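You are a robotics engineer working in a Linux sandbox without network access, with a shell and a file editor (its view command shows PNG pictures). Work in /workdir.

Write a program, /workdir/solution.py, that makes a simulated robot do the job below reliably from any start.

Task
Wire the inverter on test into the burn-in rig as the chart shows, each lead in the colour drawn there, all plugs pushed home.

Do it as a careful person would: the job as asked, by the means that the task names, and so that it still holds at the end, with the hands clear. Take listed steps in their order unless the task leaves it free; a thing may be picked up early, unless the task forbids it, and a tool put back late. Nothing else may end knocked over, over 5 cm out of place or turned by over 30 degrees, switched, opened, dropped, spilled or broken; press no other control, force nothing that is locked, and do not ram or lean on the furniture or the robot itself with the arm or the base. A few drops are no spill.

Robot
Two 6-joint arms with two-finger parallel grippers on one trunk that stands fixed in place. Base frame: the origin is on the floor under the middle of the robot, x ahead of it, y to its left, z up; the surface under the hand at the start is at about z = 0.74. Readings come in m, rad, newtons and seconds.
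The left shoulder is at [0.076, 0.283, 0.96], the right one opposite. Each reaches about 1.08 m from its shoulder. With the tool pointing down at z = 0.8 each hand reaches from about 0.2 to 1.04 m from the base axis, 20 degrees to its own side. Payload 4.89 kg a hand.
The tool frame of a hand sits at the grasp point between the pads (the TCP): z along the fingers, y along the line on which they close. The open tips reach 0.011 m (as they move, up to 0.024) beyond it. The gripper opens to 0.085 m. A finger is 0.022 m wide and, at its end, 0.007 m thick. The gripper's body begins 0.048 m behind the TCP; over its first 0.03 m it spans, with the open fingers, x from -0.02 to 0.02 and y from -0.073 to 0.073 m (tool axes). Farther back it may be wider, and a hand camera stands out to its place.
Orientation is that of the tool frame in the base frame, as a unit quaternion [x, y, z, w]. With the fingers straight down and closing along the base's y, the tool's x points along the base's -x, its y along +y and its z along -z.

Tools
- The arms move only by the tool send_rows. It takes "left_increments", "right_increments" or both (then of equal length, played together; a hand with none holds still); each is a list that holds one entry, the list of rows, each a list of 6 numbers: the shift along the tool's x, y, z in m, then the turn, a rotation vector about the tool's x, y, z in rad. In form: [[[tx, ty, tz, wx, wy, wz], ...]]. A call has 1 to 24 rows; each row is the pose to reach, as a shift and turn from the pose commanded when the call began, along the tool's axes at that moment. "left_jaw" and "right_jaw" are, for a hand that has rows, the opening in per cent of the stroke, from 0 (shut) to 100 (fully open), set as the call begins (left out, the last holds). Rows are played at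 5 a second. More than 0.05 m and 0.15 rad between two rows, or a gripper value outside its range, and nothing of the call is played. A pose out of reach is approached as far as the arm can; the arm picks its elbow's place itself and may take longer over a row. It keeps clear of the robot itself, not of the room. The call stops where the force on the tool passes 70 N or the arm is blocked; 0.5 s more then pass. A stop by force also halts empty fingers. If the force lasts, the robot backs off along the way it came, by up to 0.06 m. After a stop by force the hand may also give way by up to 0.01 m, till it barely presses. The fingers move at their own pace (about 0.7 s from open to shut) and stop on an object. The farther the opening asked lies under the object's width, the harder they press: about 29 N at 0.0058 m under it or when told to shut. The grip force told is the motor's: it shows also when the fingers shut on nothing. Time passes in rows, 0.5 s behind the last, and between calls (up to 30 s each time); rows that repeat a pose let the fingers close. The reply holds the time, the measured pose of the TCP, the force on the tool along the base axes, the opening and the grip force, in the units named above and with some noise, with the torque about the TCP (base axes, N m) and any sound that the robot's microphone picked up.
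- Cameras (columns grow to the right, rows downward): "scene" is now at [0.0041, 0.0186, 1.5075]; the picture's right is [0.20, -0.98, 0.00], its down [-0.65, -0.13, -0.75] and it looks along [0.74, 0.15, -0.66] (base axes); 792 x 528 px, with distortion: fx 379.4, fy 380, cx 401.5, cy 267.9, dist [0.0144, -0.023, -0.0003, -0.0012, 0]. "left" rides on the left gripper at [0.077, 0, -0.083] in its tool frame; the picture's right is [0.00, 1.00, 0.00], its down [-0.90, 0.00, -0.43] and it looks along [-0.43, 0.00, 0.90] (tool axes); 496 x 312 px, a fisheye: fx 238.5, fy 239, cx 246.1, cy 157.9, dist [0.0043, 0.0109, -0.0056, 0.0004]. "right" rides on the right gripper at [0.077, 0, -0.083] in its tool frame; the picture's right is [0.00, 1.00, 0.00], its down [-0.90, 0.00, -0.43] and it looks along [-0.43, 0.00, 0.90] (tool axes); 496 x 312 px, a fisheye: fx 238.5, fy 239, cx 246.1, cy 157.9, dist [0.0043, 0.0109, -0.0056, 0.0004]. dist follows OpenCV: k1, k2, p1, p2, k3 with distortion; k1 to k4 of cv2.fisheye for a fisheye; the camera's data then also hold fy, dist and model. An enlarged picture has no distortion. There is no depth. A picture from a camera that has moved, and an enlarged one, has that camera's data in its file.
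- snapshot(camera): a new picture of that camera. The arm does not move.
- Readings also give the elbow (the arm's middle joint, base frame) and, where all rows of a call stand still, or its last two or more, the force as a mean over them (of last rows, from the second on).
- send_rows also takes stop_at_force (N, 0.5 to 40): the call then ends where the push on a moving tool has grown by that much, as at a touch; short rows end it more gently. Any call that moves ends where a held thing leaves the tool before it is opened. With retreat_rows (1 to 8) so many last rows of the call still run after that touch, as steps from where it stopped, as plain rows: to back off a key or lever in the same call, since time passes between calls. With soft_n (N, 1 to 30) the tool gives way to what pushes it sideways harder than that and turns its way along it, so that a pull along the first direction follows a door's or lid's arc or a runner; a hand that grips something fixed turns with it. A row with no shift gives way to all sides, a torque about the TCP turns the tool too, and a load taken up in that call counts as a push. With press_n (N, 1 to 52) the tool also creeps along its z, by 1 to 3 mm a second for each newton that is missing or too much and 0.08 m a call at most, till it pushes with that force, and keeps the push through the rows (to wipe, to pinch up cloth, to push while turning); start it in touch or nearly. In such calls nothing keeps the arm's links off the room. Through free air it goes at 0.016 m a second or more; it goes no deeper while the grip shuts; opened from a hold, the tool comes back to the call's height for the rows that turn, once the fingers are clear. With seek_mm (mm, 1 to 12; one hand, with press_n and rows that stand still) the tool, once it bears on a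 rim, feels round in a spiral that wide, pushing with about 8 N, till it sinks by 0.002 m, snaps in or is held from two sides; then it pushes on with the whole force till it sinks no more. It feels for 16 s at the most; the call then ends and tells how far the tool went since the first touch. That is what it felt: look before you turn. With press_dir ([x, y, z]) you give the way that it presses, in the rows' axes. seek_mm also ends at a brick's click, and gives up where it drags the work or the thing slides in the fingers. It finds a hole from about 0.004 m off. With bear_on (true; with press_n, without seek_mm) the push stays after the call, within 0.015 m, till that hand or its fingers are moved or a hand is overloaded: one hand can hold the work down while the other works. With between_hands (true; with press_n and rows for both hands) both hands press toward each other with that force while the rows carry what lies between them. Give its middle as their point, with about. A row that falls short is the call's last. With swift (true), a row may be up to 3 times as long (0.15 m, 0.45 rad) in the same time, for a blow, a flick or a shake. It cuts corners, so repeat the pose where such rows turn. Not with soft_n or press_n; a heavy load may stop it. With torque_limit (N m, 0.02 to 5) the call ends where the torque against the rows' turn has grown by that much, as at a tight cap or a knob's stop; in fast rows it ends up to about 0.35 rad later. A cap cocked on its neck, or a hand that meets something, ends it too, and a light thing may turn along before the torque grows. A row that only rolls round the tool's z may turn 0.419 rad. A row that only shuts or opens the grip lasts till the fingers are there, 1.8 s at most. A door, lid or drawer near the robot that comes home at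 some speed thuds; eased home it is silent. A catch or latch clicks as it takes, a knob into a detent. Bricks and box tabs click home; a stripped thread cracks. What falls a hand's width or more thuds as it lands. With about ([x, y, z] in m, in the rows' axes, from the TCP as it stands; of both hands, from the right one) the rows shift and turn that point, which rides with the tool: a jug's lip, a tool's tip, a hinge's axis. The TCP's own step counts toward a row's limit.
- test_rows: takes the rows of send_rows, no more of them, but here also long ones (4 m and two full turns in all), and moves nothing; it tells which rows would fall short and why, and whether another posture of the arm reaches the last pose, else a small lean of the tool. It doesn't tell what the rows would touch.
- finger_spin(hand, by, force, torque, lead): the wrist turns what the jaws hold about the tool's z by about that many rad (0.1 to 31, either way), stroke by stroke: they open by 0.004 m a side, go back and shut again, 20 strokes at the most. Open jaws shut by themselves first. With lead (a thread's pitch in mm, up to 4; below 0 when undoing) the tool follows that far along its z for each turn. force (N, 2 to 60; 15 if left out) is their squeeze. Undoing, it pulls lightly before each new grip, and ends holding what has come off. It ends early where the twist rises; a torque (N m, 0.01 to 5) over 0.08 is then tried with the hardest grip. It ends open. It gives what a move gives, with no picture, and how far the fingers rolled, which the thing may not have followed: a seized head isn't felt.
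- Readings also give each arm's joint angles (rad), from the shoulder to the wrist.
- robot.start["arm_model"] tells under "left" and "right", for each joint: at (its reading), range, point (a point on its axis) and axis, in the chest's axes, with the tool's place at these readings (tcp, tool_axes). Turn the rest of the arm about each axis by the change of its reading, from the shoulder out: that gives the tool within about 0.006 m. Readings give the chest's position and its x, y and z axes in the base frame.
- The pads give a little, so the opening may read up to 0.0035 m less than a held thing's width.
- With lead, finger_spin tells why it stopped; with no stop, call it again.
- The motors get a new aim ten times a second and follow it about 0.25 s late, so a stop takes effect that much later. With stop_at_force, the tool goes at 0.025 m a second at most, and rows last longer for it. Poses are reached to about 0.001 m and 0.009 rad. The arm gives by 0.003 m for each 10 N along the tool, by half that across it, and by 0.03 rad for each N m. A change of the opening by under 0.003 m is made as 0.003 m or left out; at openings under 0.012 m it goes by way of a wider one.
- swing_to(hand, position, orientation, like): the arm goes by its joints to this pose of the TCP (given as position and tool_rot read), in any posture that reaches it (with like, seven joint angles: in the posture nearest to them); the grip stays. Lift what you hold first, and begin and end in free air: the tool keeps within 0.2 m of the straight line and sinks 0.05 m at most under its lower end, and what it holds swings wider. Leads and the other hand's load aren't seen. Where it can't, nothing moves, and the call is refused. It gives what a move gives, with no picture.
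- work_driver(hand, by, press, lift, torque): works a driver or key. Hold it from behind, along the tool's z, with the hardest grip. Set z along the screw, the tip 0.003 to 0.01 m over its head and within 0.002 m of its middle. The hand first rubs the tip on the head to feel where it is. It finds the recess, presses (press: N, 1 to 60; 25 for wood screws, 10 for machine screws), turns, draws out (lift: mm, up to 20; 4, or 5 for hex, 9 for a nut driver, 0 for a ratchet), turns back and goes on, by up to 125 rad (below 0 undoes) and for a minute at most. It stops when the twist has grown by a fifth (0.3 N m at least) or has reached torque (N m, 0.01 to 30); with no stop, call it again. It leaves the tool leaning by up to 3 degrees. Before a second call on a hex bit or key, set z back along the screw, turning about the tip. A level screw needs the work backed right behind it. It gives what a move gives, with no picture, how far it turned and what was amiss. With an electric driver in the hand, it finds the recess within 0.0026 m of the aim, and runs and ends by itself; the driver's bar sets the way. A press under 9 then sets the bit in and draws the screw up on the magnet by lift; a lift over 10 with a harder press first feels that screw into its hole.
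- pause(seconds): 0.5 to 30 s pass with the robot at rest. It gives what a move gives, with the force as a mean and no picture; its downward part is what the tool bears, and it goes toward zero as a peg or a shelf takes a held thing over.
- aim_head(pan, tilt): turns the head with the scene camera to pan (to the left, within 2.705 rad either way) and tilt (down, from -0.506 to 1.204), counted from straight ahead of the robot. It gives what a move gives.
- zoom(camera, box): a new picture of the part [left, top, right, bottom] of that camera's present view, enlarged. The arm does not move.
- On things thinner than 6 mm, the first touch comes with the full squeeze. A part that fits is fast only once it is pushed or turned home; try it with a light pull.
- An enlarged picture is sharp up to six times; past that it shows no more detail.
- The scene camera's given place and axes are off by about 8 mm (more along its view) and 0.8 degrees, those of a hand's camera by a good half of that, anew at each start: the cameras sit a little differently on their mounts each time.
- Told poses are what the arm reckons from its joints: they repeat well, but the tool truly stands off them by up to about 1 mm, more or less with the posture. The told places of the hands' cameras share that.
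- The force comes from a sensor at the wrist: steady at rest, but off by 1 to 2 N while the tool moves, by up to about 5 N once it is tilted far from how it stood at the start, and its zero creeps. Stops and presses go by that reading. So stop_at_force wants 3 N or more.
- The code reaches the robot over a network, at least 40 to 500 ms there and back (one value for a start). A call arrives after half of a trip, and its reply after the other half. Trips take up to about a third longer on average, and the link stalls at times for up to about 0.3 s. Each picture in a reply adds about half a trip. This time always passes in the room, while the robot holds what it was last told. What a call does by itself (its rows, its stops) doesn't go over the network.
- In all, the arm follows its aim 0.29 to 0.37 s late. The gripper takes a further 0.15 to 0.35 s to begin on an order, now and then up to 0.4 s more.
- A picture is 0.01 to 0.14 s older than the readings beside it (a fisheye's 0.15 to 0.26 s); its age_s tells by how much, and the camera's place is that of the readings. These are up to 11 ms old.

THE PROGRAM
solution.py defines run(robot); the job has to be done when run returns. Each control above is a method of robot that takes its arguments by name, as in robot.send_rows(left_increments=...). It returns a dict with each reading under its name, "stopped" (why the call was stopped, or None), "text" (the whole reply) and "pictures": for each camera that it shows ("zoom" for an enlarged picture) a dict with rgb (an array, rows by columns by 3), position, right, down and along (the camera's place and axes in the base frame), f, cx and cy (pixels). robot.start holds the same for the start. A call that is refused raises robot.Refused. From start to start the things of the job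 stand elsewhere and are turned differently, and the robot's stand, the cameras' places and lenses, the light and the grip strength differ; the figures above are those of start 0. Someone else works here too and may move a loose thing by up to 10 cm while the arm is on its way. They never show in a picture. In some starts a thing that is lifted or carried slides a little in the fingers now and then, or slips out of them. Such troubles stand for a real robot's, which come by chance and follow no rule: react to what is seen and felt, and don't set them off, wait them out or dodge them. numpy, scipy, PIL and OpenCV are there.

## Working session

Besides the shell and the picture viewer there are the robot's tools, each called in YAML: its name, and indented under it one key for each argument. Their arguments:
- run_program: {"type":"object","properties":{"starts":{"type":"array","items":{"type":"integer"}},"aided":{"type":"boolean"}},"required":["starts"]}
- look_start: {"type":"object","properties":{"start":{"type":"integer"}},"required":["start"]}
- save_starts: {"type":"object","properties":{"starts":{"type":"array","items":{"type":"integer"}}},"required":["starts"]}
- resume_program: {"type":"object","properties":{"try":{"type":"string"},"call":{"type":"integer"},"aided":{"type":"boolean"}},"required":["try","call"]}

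Start 0 reads:
clock: 0.0
left_position: [0.7138, 0.3618, 1.0167]
left_tool_rot: [0.001, 1.0, 0.001, 0.001]
left_ft_force: [0.0, 0.0, 0.0]
left_wrist_torque: [0.0, 0.0, 0.0]
left_width: 0.0851
left_gripper_force: 0.1
left_joint angles: [-0.117, 0.391, 0.0, 1.424, 1.817, 1.571, -0.117]
left_elbow: [0.2208, 0.4319, 1.3529]
right_position: [0.5628, -0.2586, 1.0274]
right_tool_rot: [0.0, 1.0, 0.0, 0.0]
right_ft_force: [0.0, 0.0, 0.0]
right_wrist_torque: [0.0, 0.0, 0.0]
right_width: 0.0851
right_gripper_force: 0.0
right_joint angles: [0.054, 0.084, 0.0, 1.782, 1.866, 1.571, 0.054]
right_elbow: [0.095, -0.411, 1.3829]
chest position: [0.0, -0.0, 0.9599]
chest axes: [[1.0, -0.0002, 0.0], [0.0002, 1.0, 0.0], [0.0, 0.0, 1.0]]
head pan, tilt: [0.204, 0.721]
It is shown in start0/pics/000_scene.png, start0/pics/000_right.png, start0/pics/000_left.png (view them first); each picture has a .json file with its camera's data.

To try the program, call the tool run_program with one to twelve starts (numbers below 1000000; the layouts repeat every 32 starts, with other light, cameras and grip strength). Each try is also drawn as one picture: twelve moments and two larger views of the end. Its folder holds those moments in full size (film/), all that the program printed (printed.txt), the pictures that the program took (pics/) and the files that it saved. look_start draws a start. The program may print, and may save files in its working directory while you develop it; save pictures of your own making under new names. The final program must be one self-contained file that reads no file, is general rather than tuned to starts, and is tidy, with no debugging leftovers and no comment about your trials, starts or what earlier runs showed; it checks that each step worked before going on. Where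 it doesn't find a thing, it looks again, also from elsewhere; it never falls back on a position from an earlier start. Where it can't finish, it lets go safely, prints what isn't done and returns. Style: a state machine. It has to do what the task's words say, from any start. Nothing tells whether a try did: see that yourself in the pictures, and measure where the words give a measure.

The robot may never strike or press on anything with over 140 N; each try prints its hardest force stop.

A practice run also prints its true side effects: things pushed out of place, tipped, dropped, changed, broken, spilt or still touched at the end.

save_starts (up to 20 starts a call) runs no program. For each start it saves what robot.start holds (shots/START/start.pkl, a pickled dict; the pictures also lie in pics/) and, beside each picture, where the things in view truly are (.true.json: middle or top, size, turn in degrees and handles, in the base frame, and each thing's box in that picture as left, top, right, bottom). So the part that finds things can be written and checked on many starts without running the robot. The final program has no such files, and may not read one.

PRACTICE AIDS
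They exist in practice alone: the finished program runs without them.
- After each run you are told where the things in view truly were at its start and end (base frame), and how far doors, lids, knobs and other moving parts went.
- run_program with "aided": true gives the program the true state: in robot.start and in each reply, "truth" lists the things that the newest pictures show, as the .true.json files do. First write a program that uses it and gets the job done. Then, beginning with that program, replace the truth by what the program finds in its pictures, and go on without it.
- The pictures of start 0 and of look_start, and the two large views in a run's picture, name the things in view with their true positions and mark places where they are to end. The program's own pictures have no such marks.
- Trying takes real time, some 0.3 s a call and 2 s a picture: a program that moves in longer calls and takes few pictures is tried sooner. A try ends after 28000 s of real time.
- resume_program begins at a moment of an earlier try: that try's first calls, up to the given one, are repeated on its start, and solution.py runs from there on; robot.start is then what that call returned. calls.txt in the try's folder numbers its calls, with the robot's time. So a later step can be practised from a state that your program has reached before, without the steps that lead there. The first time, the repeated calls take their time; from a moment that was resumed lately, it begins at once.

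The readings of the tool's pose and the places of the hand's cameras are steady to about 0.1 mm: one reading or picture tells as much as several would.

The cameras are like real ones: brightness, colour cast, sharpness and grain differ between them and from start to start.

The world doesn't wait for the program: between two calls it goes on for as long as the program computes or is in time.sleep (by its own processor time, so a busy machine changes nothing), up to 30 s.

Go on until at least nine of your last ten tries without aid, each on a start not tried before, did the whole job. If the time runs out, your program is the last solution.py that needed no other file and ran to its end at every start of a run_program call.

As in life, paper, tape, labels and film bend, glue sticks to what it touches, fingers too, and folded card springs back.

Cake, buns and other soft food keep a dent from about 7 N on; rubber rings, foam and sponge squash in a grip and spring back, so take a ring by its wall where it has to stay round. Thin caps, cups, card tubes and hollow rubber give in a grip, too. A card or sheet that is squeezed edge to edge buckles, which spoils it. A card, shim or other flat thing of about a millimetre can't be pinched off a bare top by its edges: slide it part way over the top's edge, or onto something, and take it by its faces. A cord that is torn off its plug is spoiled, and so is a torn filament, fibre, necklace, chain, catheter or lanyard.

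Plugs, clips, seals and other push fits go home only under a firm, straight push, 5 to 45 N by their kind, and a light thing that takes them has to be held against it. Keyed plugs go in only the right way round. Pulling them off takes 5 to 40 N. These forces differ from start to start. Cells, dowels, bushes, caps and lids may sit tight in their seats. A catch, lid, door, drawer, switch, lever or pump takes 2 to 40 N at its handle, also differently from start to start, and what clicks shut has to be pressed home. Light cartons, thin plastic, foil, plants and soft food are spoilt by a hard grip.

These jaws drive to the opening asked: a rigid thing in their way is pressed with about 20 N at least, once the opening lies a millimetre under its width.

```bash
cd /workdir && ls -laR . | head -50 && cat start0/pics/*.json; nproc; free -g; python3 -V; python3 -c "import cv2, numpy, scipy; print(cv2.__version__, numpy.__version__, scipy.__version__)"
```

```text
.:
total 16
drwxr-xr-x  4 agent agent 4096 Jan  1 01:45 .
drwxr-xr-x 22 root  root  4096 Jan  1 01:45 ..
drwxr-xr-x  2 agent agent 4096 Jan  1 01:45 pics
drwxr-xr-x  3 agent agent 4096 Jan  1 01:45 start0

./pics:
total 8
drwxr-xr-x 2 agent agent 4096 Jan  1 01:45 .
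drwxr-xr-x 4 agent agent 4096 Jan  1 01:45 ..

./start0:
total 12
drwxr-xr-x 3 agent agent 4096 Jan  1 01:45 .
drwxr-xr-x 4 agent agent 4096 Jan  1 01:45 ..
drwxr-xr-x 2 agent agent 4096 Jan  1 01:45 pics

./start0/pics:
total 1024
drwxr-xr-x 2 agent agent   4096 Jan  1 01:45 .
drwxr-xr-x 3 agent agent   4096 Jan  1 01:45 ..
-rw-r--r-- 1 agent agent    270 Jan  1  1970 000_left.json
-rw-r--r-- 1 agent agent 230691 Jan  1  1970 000_left.png
-rw-r--r-- 1 agent agent    272 Jan  1  1970 000_right.json
-rw-r--r-- 1 agent agent 245558 Jan  1  1970 000_right.png
-rw-r--r-- 1 agent agent    275 Jan  1  1970 000_scene.json
-rw-r--r-- 1 agent agent 545682 Jan  1  1970 000_scene.png
{"position": [0.6361, 0.3615, 1.0994], "right": [0.0013, 1.0, 0.001], "down": [0.9022, -0.0016, 0.4314], "along": [0.4314, 0.0003, -0.9022], "f": 238.5, "cx": 246.1, "cy": 157.9, "fy": 239.0, "dist": [0.0043, 0.0109, -0.0056, 0.0004], "model": "fisheye", "age_s": 0.189}{"position": [0.4861, -0.2581, 1.1101], "right": [0.0001, 1.0, 0.0003], "down": [0.9029, -0.0003, 0.4297], "along": [0.4297, 0.0003, -0.9029], "f": 238.5, "cx": 246.1, "cy": 157.9, "fy": 239.0, "dist": [0.0043, 0.0109, -0.0056, 0.0004], "model": "fisheye", "age_s": 0.169}{"position": [0.0041, 0.0186, 1.5075], "right": [0.2025, -0.9793, 0.0], "down": [-0.646, -0.1335, -0.7516], "along": [0.736, 0.1522, -0.6596], "f": 379.4, "cx": 401.5, "cy": 267.9, "fy": 380.0, "dist": [0.0144, -0.023, -0.0003, -0.0012, 0], "model": "radial", "age_s": 0.083}2
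               total        used        free      shared  buff/cache   available
Mem:               3           0           3           0           0           3
Swap:              0           0           0
Python 3.13.15
4.12.0 2.3.5 1.16.1
```

View /workdir/start0/pics/000_scene.png

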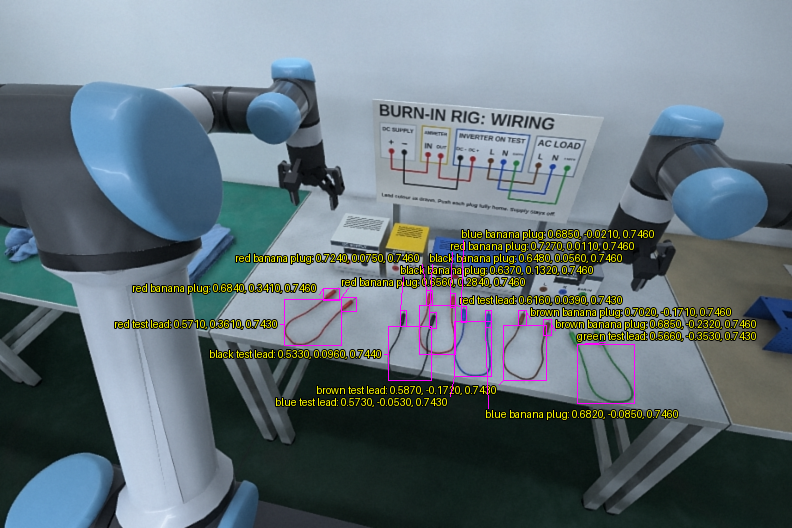

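View /workdir/start0/pics/000_right.png

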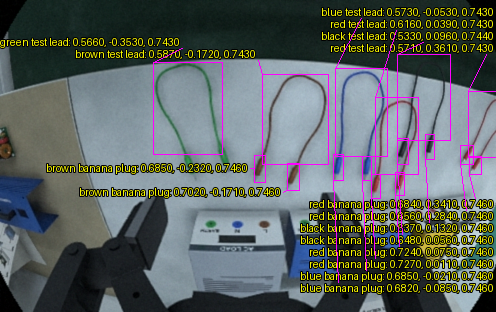

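View /workdir/start0/pics/000_left.png

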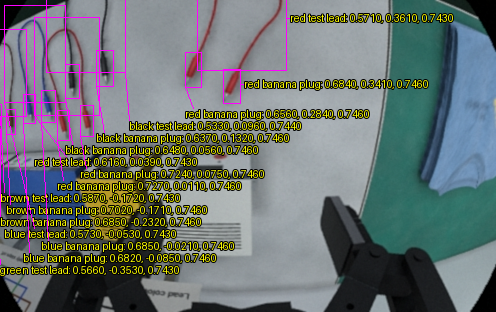

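save_starts:
  starts: [0,1,2,3,4,5,6,7,8,9,10,11,12,13,14,15,16,17,18,19]

```text
shots/0: start.pkl, pics/000_scene.true.json, pics/000_right.true.json, pics/000_left.true.json
shots/1: start.pkl, pics/000_scene.true.json, pics/000_right.true.json, pics/000_left.true.json
shots/2: start.pkl, pics/000_scene.true.json, pics/000_right.true.json, pics/000_left.true.json
shots/3: start.pkl, pics/000_scene.true.json, pics/000_right.true.json, pics/000_left.true.json
shots/4: start.pkl, pics/000_scene.true.json, pics/000_right.true.json, pics/000_left.true.json
shots/5: start.pkl, pics/000_scene.true.json, pics/000_right.true.json, pics/000_left.true.json
shots/6: start.pkl, pics/000_scene.true.json, pics/000_right.true.json, pics/000_left.true.json
shots/7: start.pkl, pics/000_scene.true.json, pics/000_right.true.json, pics/000_left.true.json
shots/8: start.pkl, pics/000_scene.true.json, pics/000_right.true.json, pics/000_left.true.json
shots/9: start.pkl, pics/000_scene.true.json, pics/000_right.true.json, pics/000_left.true.json
shots/10: start.pkl, pics/000_scene.true.json, pics/000_right.true.json, pics/000_left.true.json
shots/11: start.pkl, pics/000_scene.true.json, pics/000_right.true.json, pics/000_left.true.json
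shots/12: start.pkl, pics/000_scene.true.json, pics/000_right.true.json, pics/000_left.true.json
shots/13: start.pkl, pics/000_scene.true.json, pics/000_right.true.json, pics/000_left.true.json
shots/14: start.pkl, pics/000_scene.true.json, pics/000_right.true.json, pics/000_left.true.json
shots/15: start.pkl, pics/000_scene.true.json, pics/000_right.true.json, pics/000_left.true.json
shots/16: start.pkl, pics/000_scene.true.json, pics/000_right.true.json, pics/000_left.true.json
shots/17: start.pkl, pics/000_scene.true.json, pics/000_right.true.json, pics/000_left.true.json
shots/18: start.pkl, pics/000_scene.true.json, pics/000_right.true.json, pics/000_left.true.json
shots/19: start.pkl, pics/000_scene.true.json, pics/000_right.true.json, pics/000_left.true.json
```

save_starts:
  starts: [20,21,22,23,24,25,26,27,28,29,30,31]

```text
shots/20: start.pkl, pics/000_scene.true.json, pics/000_right.true.json, pics/000_left.true.json
shots/21: start.pkl, pics/000_scene.true.json, pics/000_right.true.json, pics/000_left.true.json
shots/22: start.pkl, pics/000_scene.true.json, pics/000_right.true.json, pics/000_left.true.json
shots/23: start.pkl, pics/000_scene.true.json, pics/000_right.true.json, pics/000_left.true.json
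shots/24: start.pkl, pics/000_scene.true.json, pics/000_right.true.json, pics/000_left.true.json
shots/25: start.pkl, pics/000_scene.true.json, pics/000_right.true.json, pics/000_left.true.json
shots/26: start.pkl, pics/000_scene.true.json, pics/000_right.true.json, pics/000_left.true.json
shots/27: start.pkl, pics/000_scene.true.json, pics/000_right.true.json, pics/000_left.true.json
shots/28: start.pkl, pics/000_scene.true.json, pics/000_right.true.json, pics/000_left.true.json
shots/29: start.pkl, pics/000_scene.true.json, pics/000_right.true.json, pics/000_left.true.json
shots/30: start.pkl, pics/000_scene.true.json, pics/000_right.true.json, pics/000_left.true.json
shots/31: start.pkl, pics/000_scene.true.json, pics/000_right.true.json, pics/000_left.true.json
```

```bash
cd /workdir && ls -R shots/0 && cat shots/0/pics/000_scene.true.json && python3 -c "
import pickle
s=pickle.load(open('shots/0/start.pkl','rb'))
for k,v in s.items():
    if k=='pictures':
        for c,p in v.items(): print(c,{a:(b if a!='rgb' else b.shape) for a,b in p.items()})
    else: print(k,repr(v))
"
```

```text
shots/0:
pics
start.pkl

shots/0/pics:
000_left.json
000_left.png
000_left.true.json
000_right.json
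000_right.png
000_right.true.json
000_scene.json
000_scene.png
000_scene.true.json
{"time_s": 0.0, "things": [{"name": "red test lead", "centre": [0.571, 0.361, 0.743], "corners": [[0.66, 0.353, 0.746], [0.543, 0.415, 0.742], [0.509, 0.355, 0.742], [0.632, 0.296, 0.746]], "top_z": 0.746, "box": [284, 299, 341, 345]}, {"name": "red banana plug", "centre": [0.684, 0.341, 0.746], "size": [0.012, 0.012, 0.056], "yaw": -116.0, "tilt": 90, "foot_top_z": [0.74, 0.752], "box": [323, 288, 339, 300]}, {"name": "red banana plug", "centre": [0.656, 0.284, 0.746], "size": [0.012, 0.012, 0.056], "yaw": -116.0, "tilt": 90, "foot_top_z": [0.74, 0.752], "box": [341, 297, 356, 311]}, {"name": "black test lead", "centre": [0.533, 0.096, 0.744], "corners": [[0.621, 0.059, 0.746], [0.61, 0.132, 0.746], [0.474, 0.124, 0.741], [0.48, 0.065, 0.743]], "top_z": 0.746, "box": [388, 326, 431, 380]}, {"name": "black banana plug", "centre": [0.637, 0.132, 0.746], "size": [0.012, 0.012, 0.056], "yaw": -88.0, "tilt": 90, "foot_top_z": [0.74, 0.752], "box": [400, 310, 406, 326]}, {"name": "black banana plug", "centre": [0.648, 0.056, 0.746], "size": [0.012, 0.012, 0.056], "yaw": -97.0, "tilt": 90, "foot_top_z": [0.739, 0.753], "box": [429, 312, 436, 328]}, {"name": "red test lead", "centre": [0.616, 0.039, 0.743], "corners": [[0.7, 0.011, 0.746], [0.697, 0.075, 0.746], [0.56, 0.066, 0.742], [0.563, 0.002, 0.742]], "top_z": 0.746, "box": [419, 305, 455, 354]}, {"name": "red banana plug", "centre": [0.724, 0.075, 0.746], "size": [0.012, 0.012, 0.056], "yaw": -89.0, "tilt": 90, "foot_top_z": [0.74, 0.752], "box": [426, 290, 432, 305]}, {"name": "red banana plug", "centre": [0.727, 0.011, 0.746], "size": [0.012, 0.012, 0.056], "yaw": -89.0, "tilt": 90, "foot_top_z": [0.74, 0.752], "box": [450, 293, 455, 307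]}, {"name": "brown test lead", "centre": [0.587, -0.172, 0.743], "corners": [[0.676, -0.164, 0.746], [0.538, -0.131, 0.742], [0.525, -0.185, 0.742], [0.659, -0.225, 0.746]], "top_z": 0.746, "box": [503, 325, 546, 380]}, {"name": "brown banana plug", "centre": [0.702, -0.171, 0.746], "size": [0.012, 0.012, 0.056], "yaw": -106.0, "tilt": 90, "foot_top_z": [0.74, 0.752], "box": [518, 310, 526, 325]}, {"name": "brown banana plug", "centre": [0.685, -0.232, 0.746], "size": [0.012, 0.012, 0.056], "yaw": -106.0, "tilt": 90, "foot_top_z": [0.74, 0.752], "box": [543, 319, 551, 335]}, {"name": "blue test lead", "centre": [0.573, -0.053, 0.743], "corners": [[0.655, -0.084, 0.746], [0.658, -0.023, 0.746], [0.516, -0.027, 0.742], [0.518, -0.086, 0.742]], "top_z": 0.746, "box": [454, 321, 491, 376]}, {"name": "blue banana plug", "centre": [0.685, -0.021, 0.746], "size": [0.012, 0.012, 0.056], "yaw": -86.0, "tilt": 90, "foot_top_z": [0.74, 0.752], "box": [461, 306, 466, 322]}, {"name": "blue banana plug", "centre": [0.682, -0.085, 0.746], "size": [0.012, 0.012, 0.056], "yaw": -91.0, "tilt": 90, "foot_top_z": [0.74, 0.752], "box": [485, 310, 491, 327]}, {"name": "green test lead", "centre": [0.566, -0.353, 0.743], "corners": [[0.654, -0.362, 0.746], [0.638, -0.3, 0.746], [0.509, -0.33, 0.742], [0.523, -0.399, 0.742]], "top_z": 0.746, "box": [577, 344, 634, 403]}]}stopped None
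text 'clock: 0.0\nleft_position: [0.7138, 0.3618, 1.0167]\nleft_tool_rot: [0.001, 1.0, 0.001, 0.001]\nleft_ft_force: [0.0, 0.0, 0.0]\nleft_wrist_torque: [0.0, 0.0, 0.0]\nleft_width: 0.0851\nleft_gripper_force: 0.1\nleft_joint angles: [-0.117, 0.391, 0.0, 1.424, 1.817, 1.571, -0.117]\nleft_elbow: [0.2208, 0.4319, 1.3529]\nright_position: [0.5628, -0.2586, 1.0274]\nright_tool_rot: [0.0, 1.0, 0.0, 0.0]\nright_ft_force: [0.0, 0.0, 0.0]\nright_wrist_torque: [0.0, 0.0, 0.0]\nright_width: 0.0851\nright_gripper_force: 0.0\nright_joint angles: [0.054, 0.084, 0.0, 1.782, 1.866, 1.571, 0.054]\nright_elbow: [0.095, -0.411, 1.3829]\nchest position: [0.0, -0.0, 0.9599]\nchest axes: [[1.0, -0.0002, 0.0], [0.0002, 1.0, 0.0], [0.0, 0.0, 1.0]]\nhead pan, tilt: [0.204, 0.721]'
clock 0.0
left_position [0.7138, 0.3618, 1.0167]
left_tool_rot [0.001, 1.0, 0.001, 0.001]
left_ft_force [0.0, 0.0, 0.0]
left_wrist_torque [0.0, 0.0, 0.0]
left_width 0.0851
left_gripper_force 0.1
left_joint angles [-0.117, 0.391, 0.0, 1.424, 1.817, 1.571, -0.117]
left_elbow [0.2208, 0.4319, 1.3529]
right_position [0.5628, -0.2586, 1.0274]
right_tool_rot [0.0, 1.0, 0.0, 0.0]
right_ft_force [0.0, 0.0, 0.0]
right_wrist_torque [0.0, 0.0, 0.0]
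right_width 0.0851
right_gripper_force 0.0
right_joint angles [0.054, 0.084, 0.0, 1.782, 1.866, 1.571, 0.054]
right_elbow [0.095, -0.411, 1.3829]
chest position [0.0, -0.0, 0.9599]
chest axes [[1.0, -0.0002, 0.0], [0.0002, 1.0, 0.0], [0.0, 0.0, 1.0]]
head pan, tilt [0.204, 0.721]
scene {'position': array([0.0041, 0.0186, 1.5075]), 'right': array([ 0.2025, -0.9793,  0.    ]), 'down': array([-0.646 , -0.1335, -0.7516]), 'along': array([ 0.736 ,  0.1522, -0.6596]), 'f': 379.4, 'cx': 401.5, 'cy': 267.9, 'fy': 380.0, 'dist': array([ 0.0144, -0.023 , -0.0003, -0.0012,  0.    ]), 'model': 'radial', 'age_s': 0.083, 'rgb': (528, 792, 3)}
right {'position': array([ 0.4861, -0.2581,  1.1101]), 'right': array([1.e-04, 1.e+00, 3.e-04]), 'down': array([ 9.029e-01, -3.000e-04,  4.297e-01]), 'along': array([ 4.297e-01,  3.000e-04, -9.029e-01]), 'f': 238.5, 'cx': 246.1, 'cy': 157.9, 'fy': 239.0, 'dist': array([ 0.0043,  0.0109, -0.0056,  0.0004]), 'model': 'fisheye', 'age_s': 0.169, 'rgb': (312, 496, 3)}
left {'position': array([0.6361, 0.3615, 1.0994]), 'right': array([0.0013, 1.    , 0.001 ]), 'down': array([ 0.9022, -0.0016,  0.4314]), 'along': array([ 4.314e-01,  3.000e-04, -9.022e-01]), 'f': 238.5, 'cx': 246.1, 'cy': 157.9, 'fy': 239.0, 'dist': array([ 0.0043,  0.0109, -0.0056,  0.0004]), 'model': 'fisheye', 'age_s': 0.189, 'rgb': (312, 496, 3)}
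arm_model {'left': {'at': [-0.11659, 0.39008, 0.0, 1.42454, 1.81636, 1.57149, -0.11764], 'range': [[-2.96706, 2.96706], [-1.65806, 1.95477], [0.0, 0.0], [0.03491, 2.86234], [-1.15192, 4.76475], [-2.96706, 2.96706], [-3.05433, 3.05433]], 'point': [[0.06, 0.42, 0.0], [0.0761, 0.2829, 0.0], [0.0761, 0.2829, 0.0], [0.2214, 0.4319, 0.3931], [0.5992, 0.4761, 0.2984], [0.614, 0.35, 0.2984], [0.7135, 0.3617, 0.1986]], 'axis': [[0.0, 0.0, -1.0], [-0.1164, 0.9932, 0.0], [0.0, 0.0, 0.0], [-0.1164, 0.9932, 0.0], [0.1164, -0.9932, 0.0], [0.9932, 0.1164, 0.0018], [-0.0017, -0.001, 1.0]], 'slides': [False, False, False, False, False, False, False], 'tcp': [0.7137, 0.3619, 0.0566], 'tool_axes': [[-1.0, 0.0009, -0.0017], [0.0009, 1.0, 0.001], [0.0017, 0.001, -1.0]]}, 'right': {'at': [0.05393, 0.0843, 0.0, 1.78198, 1.86611, 1.57045, 0.05376], 'range': [[-2.96706, 2.96706], [-1.65806, 1.95477], [0.0, 0.0], [0.03491, 2.86234], [-1.15192, 4.76475], [-2.96706, 2.96706], [-3.05433, 3.05433]], 'point': [[0.06, -0.42, 0.0], [0.0526, -0.2822, 0.0], [0.0526, -0.2822, 0.0], [0.0953, -0.4111, 0.4235], [0.4698, -0.3909, 0.3094], [0.463, -0.2641, 0.3094], [0.5628, -0.2586, 0.2094]], 'axis': [[0.0, 0.0, 1.0], [-0.0539, 0.9985, 0.0], [0.0, 0.0, 0.0], [-0.0539, 0.9985, 0.0], [0.0539, -0.9985, 0.0], [-0.9985, -0.0539, 0.0001], [-0.0001, 0.0004, -1.0]], 'slides': [False, False, False, False, False, False, False], 'tcp': [0.5628, -0.2586, 0.0673], 'tool_axes': [[-1.0, -0.0002, 0.0001], [-0.0002, 1.0, 0.0004], [-0.0001, 0.0004, -1.0]]}}
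```

```bash
cd /workdir && mkdir -p v && python3 -c "
from PIL import Image
im=Image.open('shots/0/pics/000_scene.png').crop((270,80,690,430)).resize((1470,1225),Image.LANCZOS); im.save('v/a.png')
W=Image.new('RGB',(792*2,528*3))
for i in range(6):
    W.paste(Image.open(f'shots/{i+1}/pics/000_scene.png'),((i%2)*792,(i//2)*528))
W.save('v/b.png')
"
```

```text
(no output)
```

View /workdir/v/a.png

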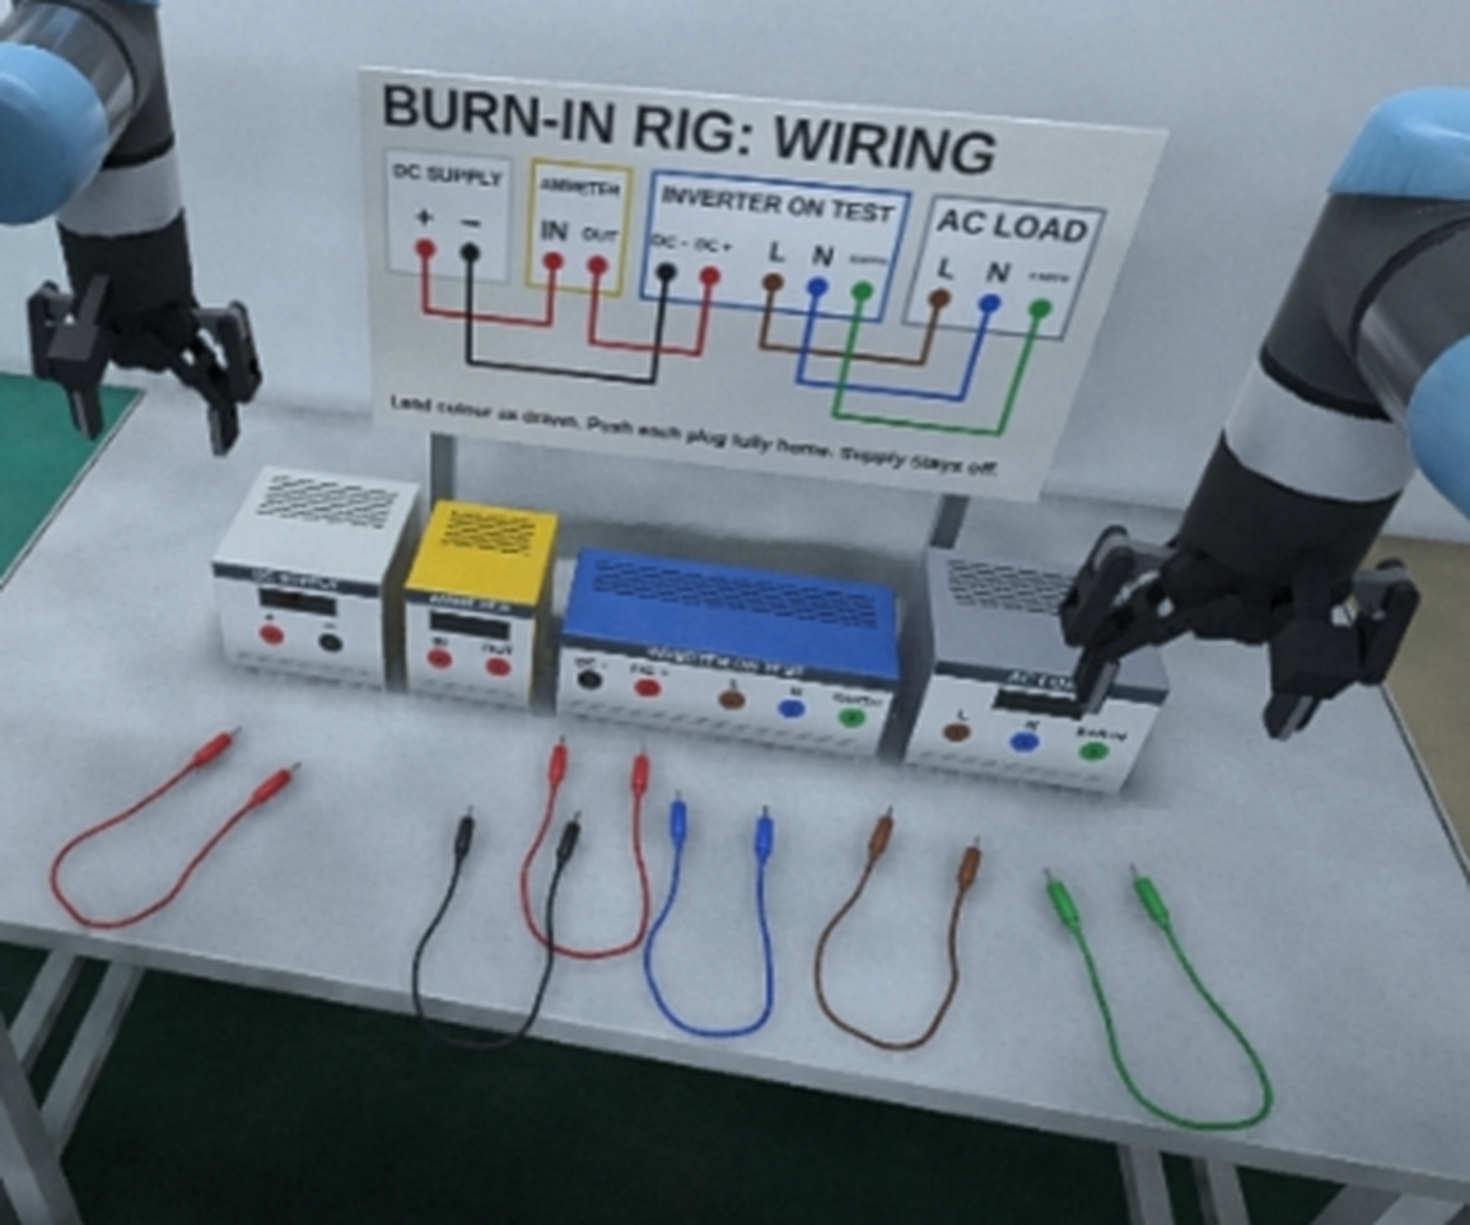

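View /workdir/v/b.png

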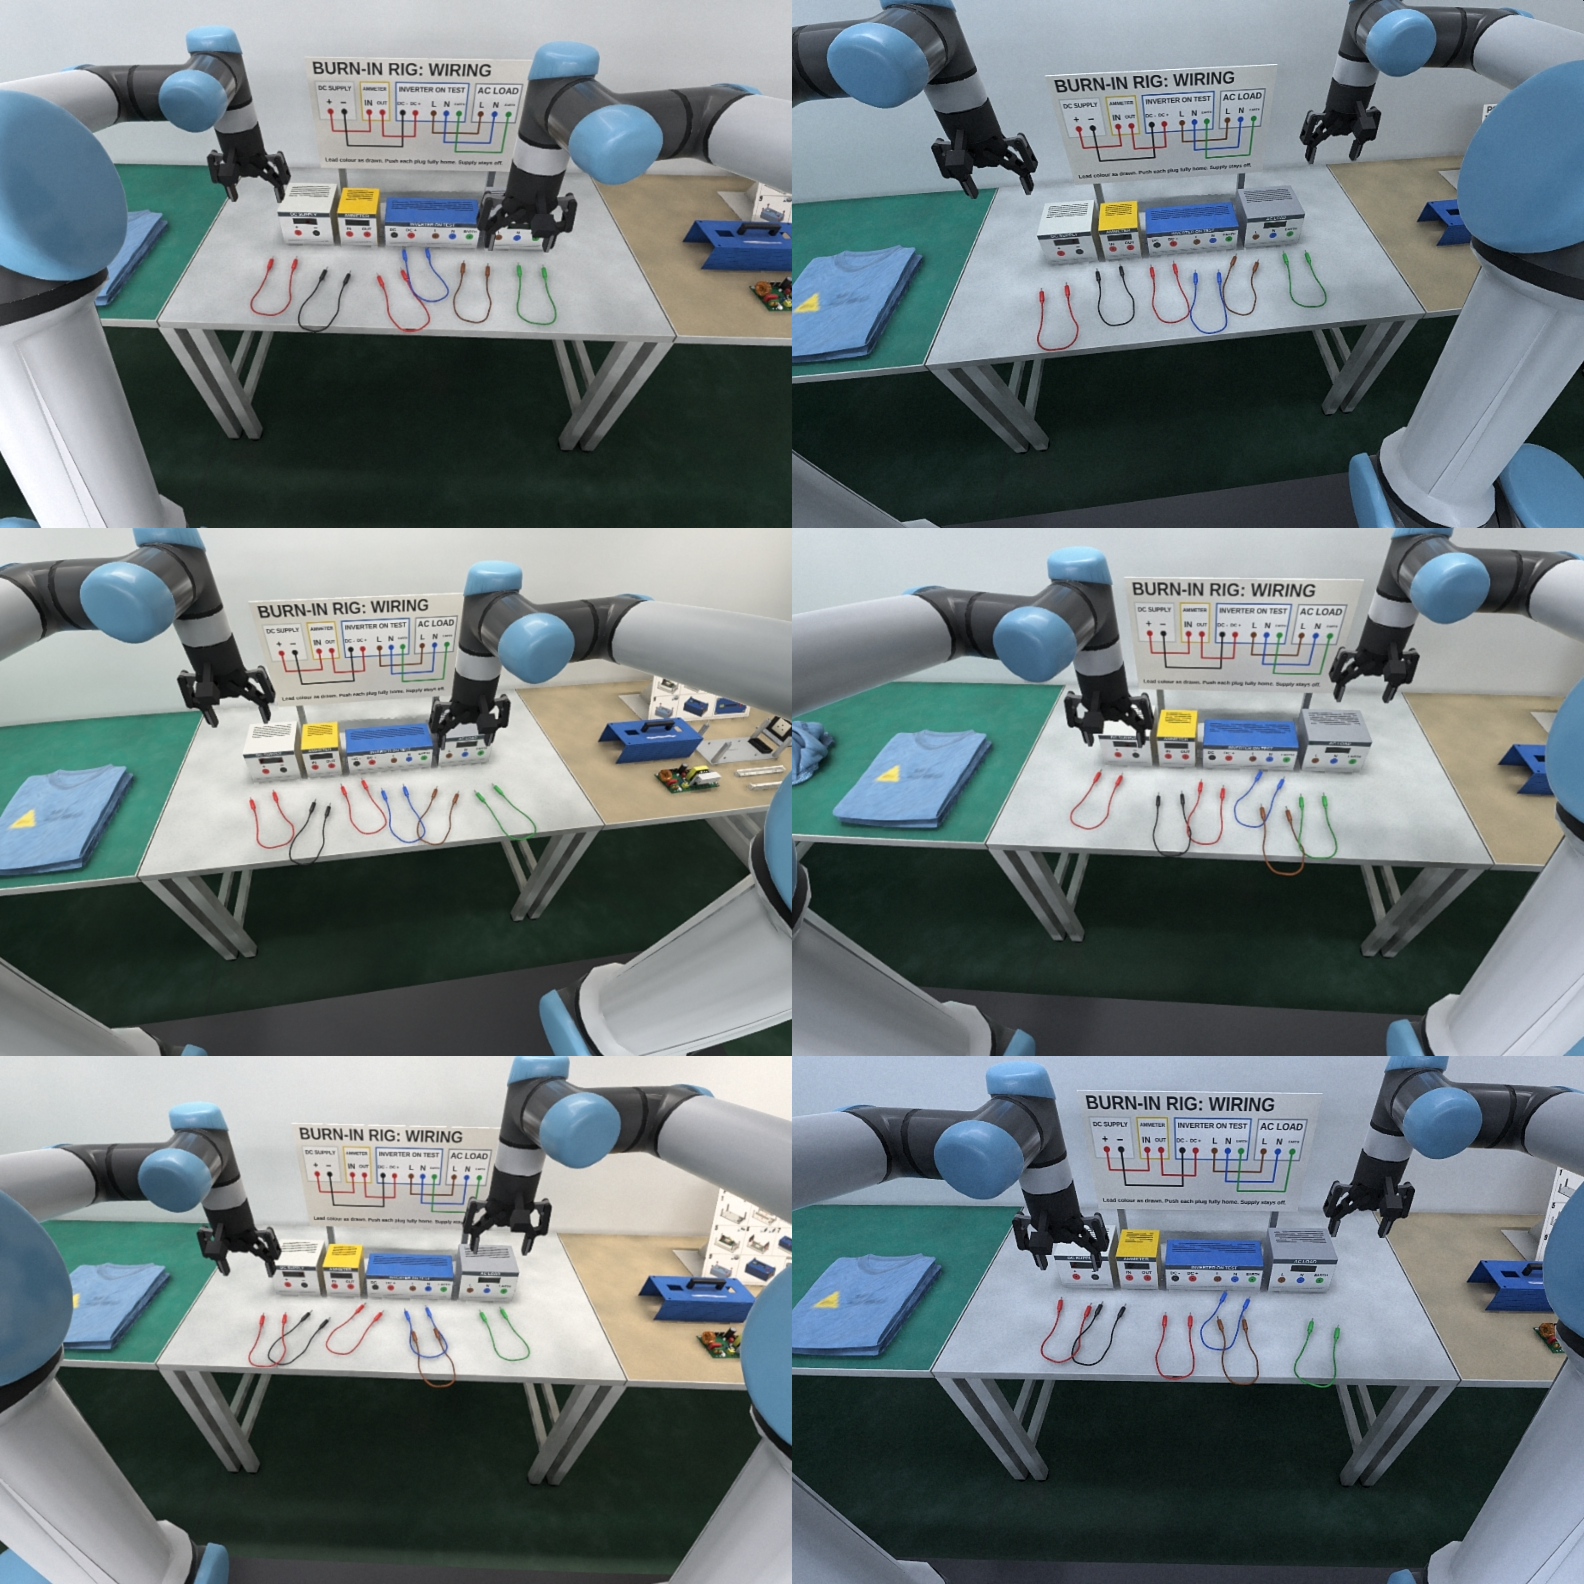

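```bash
cd /workdir && cat > common.py <<'E'
import numpy as np, cv2, pickle, json
def proj(p,P):
    P=np.atleast_2d(P).astype(float)-np.array(p['position'])
    X=np.stack([P@np.array(p['right']),P@np.array(p['down']),P@np.array(p['along'])],-1)
    f=p['f'];fy=p.get('fy',f);d=p.get('dist',None)
    x=X[...,0]/X[...,2];y=X[...,1]/X[...,2]
    if p.get('model')=='fisheye':
        r=np.hypot(X[...,0],X[...,1]);t=np.arctan2(r,X[...,2]);t2=t*t
        td=t*(1+t2*(d[0]+t2*(d[1]+t2*(d[2]+t2*d[3]))))
        x=X[...,0]/np.maximum(r,1e-12)*td;y=X[...,1]/np.maximum(r,1e-12)*td
    elif p.get('model')=='radial':
        r2=x*x+y*y;k=1+r2*(d[0]+r2*(d[1]+r2*d[4]))
        x,y=x*k+2*d[2]*x*y+d[3]*(r2+2*x*x),y*k+d[2]*(r2+2*y*y)+2*d[3]*x*y
    return np.stack([x*f+p['cx'],y*fy+p['cy']],-1)
def ortho(p,z,x0,x1,y0,y1,res):
    xs=np.arange(x1,x0,-res);ys=np.arange(y1,y0,-res)
    X,Y=np.meshgrid(xs,ys,indexing='ij')
    uv=proj(p,np.stack([X,Y,np.full_like(X,z)],-1)).astype(np.float32)
    return cv2.remap(p['rgb'],uv[...,0],uv[...,1],cv2.INTER_CUBIC)
def start(i): return pickle.load(open(f'/workdir/shots/{i}/start.pkl','rb'))
E
python3 -c "
from common import *
from PIL import Image
for k in range(2):
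  rows=[]
  for r in range(4):
    row=[]
    for c in range(4):
        i=k*16+r*4+c
        s=start(i); im=ortho(s['pictures']['scene'],0.745,0.35,1.15,-0.55,0.55,0.0023).copy()
        cv2.putText(im,str(i),(5,20),0,0.7,(255,255,0),2)
        row.append(im)
    rows.append(np.hstack(row))
  Image.fromarray(np.vstack(rows)).save(f'v/o{k}.png')
"
python3 - <<'E'
import json
for i in range(32):
    T={}
    for c in ['scene','left','right']:
        for t in json.load(open(f'/workdir/shots/{i}/pics/000_{c}.true.json'))['things']:
            T[(t['name'],tuple(t['centre']))]=t
    print(i,len(T),[(k[0].split()[0][:3],k[1][0],k[1][1],int(t['yaw']+90)) for k,t in T.items() if 'plug' in k[0] and t.get('tilt')==90 and t['centre'][2]<0.8][:3], set(k[0] for k in T if 'plug' not in k[0] and 'lead' not in k[0]), sorted(set(k[1][2] for k in T if 'plug' in k[0])))
E
```

```text
0 16 [('red', 0.684, 0.341, -26), ('red', 0.656, 0.284, -26), ('bla', 0.637, 0.132, 2)] set() [0.746]
1 16 [('red', 0.798, 0.384, 1), ('red', 0.799, 0.32, 1), ('bla', 0.762, 0.237, -11)] set() [0.746]
2 16 [('red', 0.667, 0.317, 11), ('red', 0.679, 0.254, 11), ('bla', 0.721, 0.177, 10)] set() [0.746]
3 16 [('red', 0.693, 0.31, 19), ('red', 0.715, 0.25, 18), ('bla', 0.661, 0.141, -14)] set() [0.746]
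4 16 [('red', 0.733, 0.327, -11), ('red', 0.721, 0.264, -11), ('bla', 0.651, 0.148, 4)] set() [0.746]
5 16 [('red', 0.767, 0.425, 8), ('bla', 0.787, 0.303, -25), ('bla', 0.76, 0.245, -25)] set() [0.746]
6 16 [('red', 0.764, 0.358, 6), ('red', 0.744, 0.282, -7), ('bla', 0.751, 0.255, -10)] set() [0.746]
7 16 [('red', 0.702, 0.367, -3), ('bla', 0.73, 0.258, -26), ('bla', 0.703, 0.2, -25)] set() [0.746]
8 16 [('red', 0.637, 0.28, 3), ('red', 0.64, 0.217, 3), ('bla', 0.672, 0.159, 25)] set() [0.746]
9 16 [('red', 0.715, 0.237, -24), ('red', 0.689, 0.179, -24), ('bla', 0.729, 0.112, 18)] set() [0.746]
10 16 [('red', 0.597, 0.333, 1), ('red', 0.599, 0.27, 1), ('bla', 0.63, 0.205, 27)] set() [0.746]
11 16 [('red', 0.788, 0.318, -5), ('red', 0.783, 0.254, -5), ('bla', 0.752, 0.159, -31)] set() [0.746]
12 16 [('red', 0.685, 0.354, 32), ('bla', 0.75, 0.229, -8), ('bla', 0.741, 0.166, -9)] set() [0.746]
13 16 [('red', 0.757, 0.384, -29), ('red', 0.726, 0.328, -29), ('bla', 0.674, 0.27, 22)] set() [0.746]
14 16 [('red', 0.748, 0.36, -15), ('red', 0.731, 0.298, -15), ('bla', 0.761, 0.237, -11)] set() [0.746]
15 16 [('red', 0.727, 0.344, 2), ('red', 0.729, 0.28, 2), ('bla', 0.698, 0.146, -12)] set() [0.746]
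16 16 [('red', 0.675, 0.302, 1), ('red', 0.677, 0.238, 1), ('bla', 0.712, 0.082, 5)] set() [0.746]
17 16 [('red', 0.777, 0.43, 19), ('red', 0.797, 0.369, 19), ('bla', 0.794, 0.264, 2)] set() [0.746]
18 16 [('red', 0.699, 0.412, 27), ('red', 0.729, 0.355, 27), ('bla', 0.685, 0.242, 1)] set() [0.746]
19 16 [('red', 0.821, 0.335, -17), ('red', 0.803, 0.274, -17), ('bla', 0.748, 0.22, 22)] set() [0.746]
20 16 [('red', 0.681, 0.257, -1), ('bla', 0.783, 0.174, -15), ('bla', 0.767, 0.112, -15)] set() [0.746]
21 16 [('red', 0.685, 0.286, 14), ('red', 0.69, 0.226, 12), ('bla', 0.712, 0.147, -12)] set() [0.746]
22 16 [('red', 0.716, 0.473, -23), ('red', 0.691, 0.414, -23), ('bla', 0.752, 0.359, 13)] set() [0.746]
23 16 [('red', 0.694, 0.31, 25), ('red', 0.722, 0.252, 25), ('bla', 0.68, 0.117, -25)] set() [0.746]
24 16 [('red', 0.732, 0.279, 24), ('bla', 0.784, 0.171, 1), ('bla', 0.78, 0.107, -4)] set() [0.746]
25 16 [('red', 0.662, 0.37, 36), ('red', 0.699, 0.319, 36), ('bla', 0.65, 0.192, 18)] set() [0.746]
26 16 [('red', 0.675, 0.274, 25), ('red', 0.702, 0.216, 25), ('bla', 0.63, 0.117, 23)] set() [0.746]
27 16 [('red', 0.727, 0.374, -10), ('red', 0.717, 0.311, -10), ('bla', 0.676, 0.258, 0)] set() [0.746]
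28 16 [('red', 0.706, 0.418, -12), ('red', 0.693, 0.355, -12), ('bla', 0.779, 0.266, -29)] set() [0.746]
29 16 [('red', 0.797, 0.389, 4), ('red', 0.801, 0.325, 4), ('bla', 0.748, 0.207, 11)] set() [0.746]
30 16 [('red', 0.793, 0.335, 9), ('red', 0.804, 0.272, 9), ('bla', 0.723, 0.158, -28)] set() [0.746]
31 16 [('red', 0.761, 0.383, 15), ('red', 0.76, 0.319, 15), ('bla', 0.748, 0.241, -15)] set() [0.746]
```

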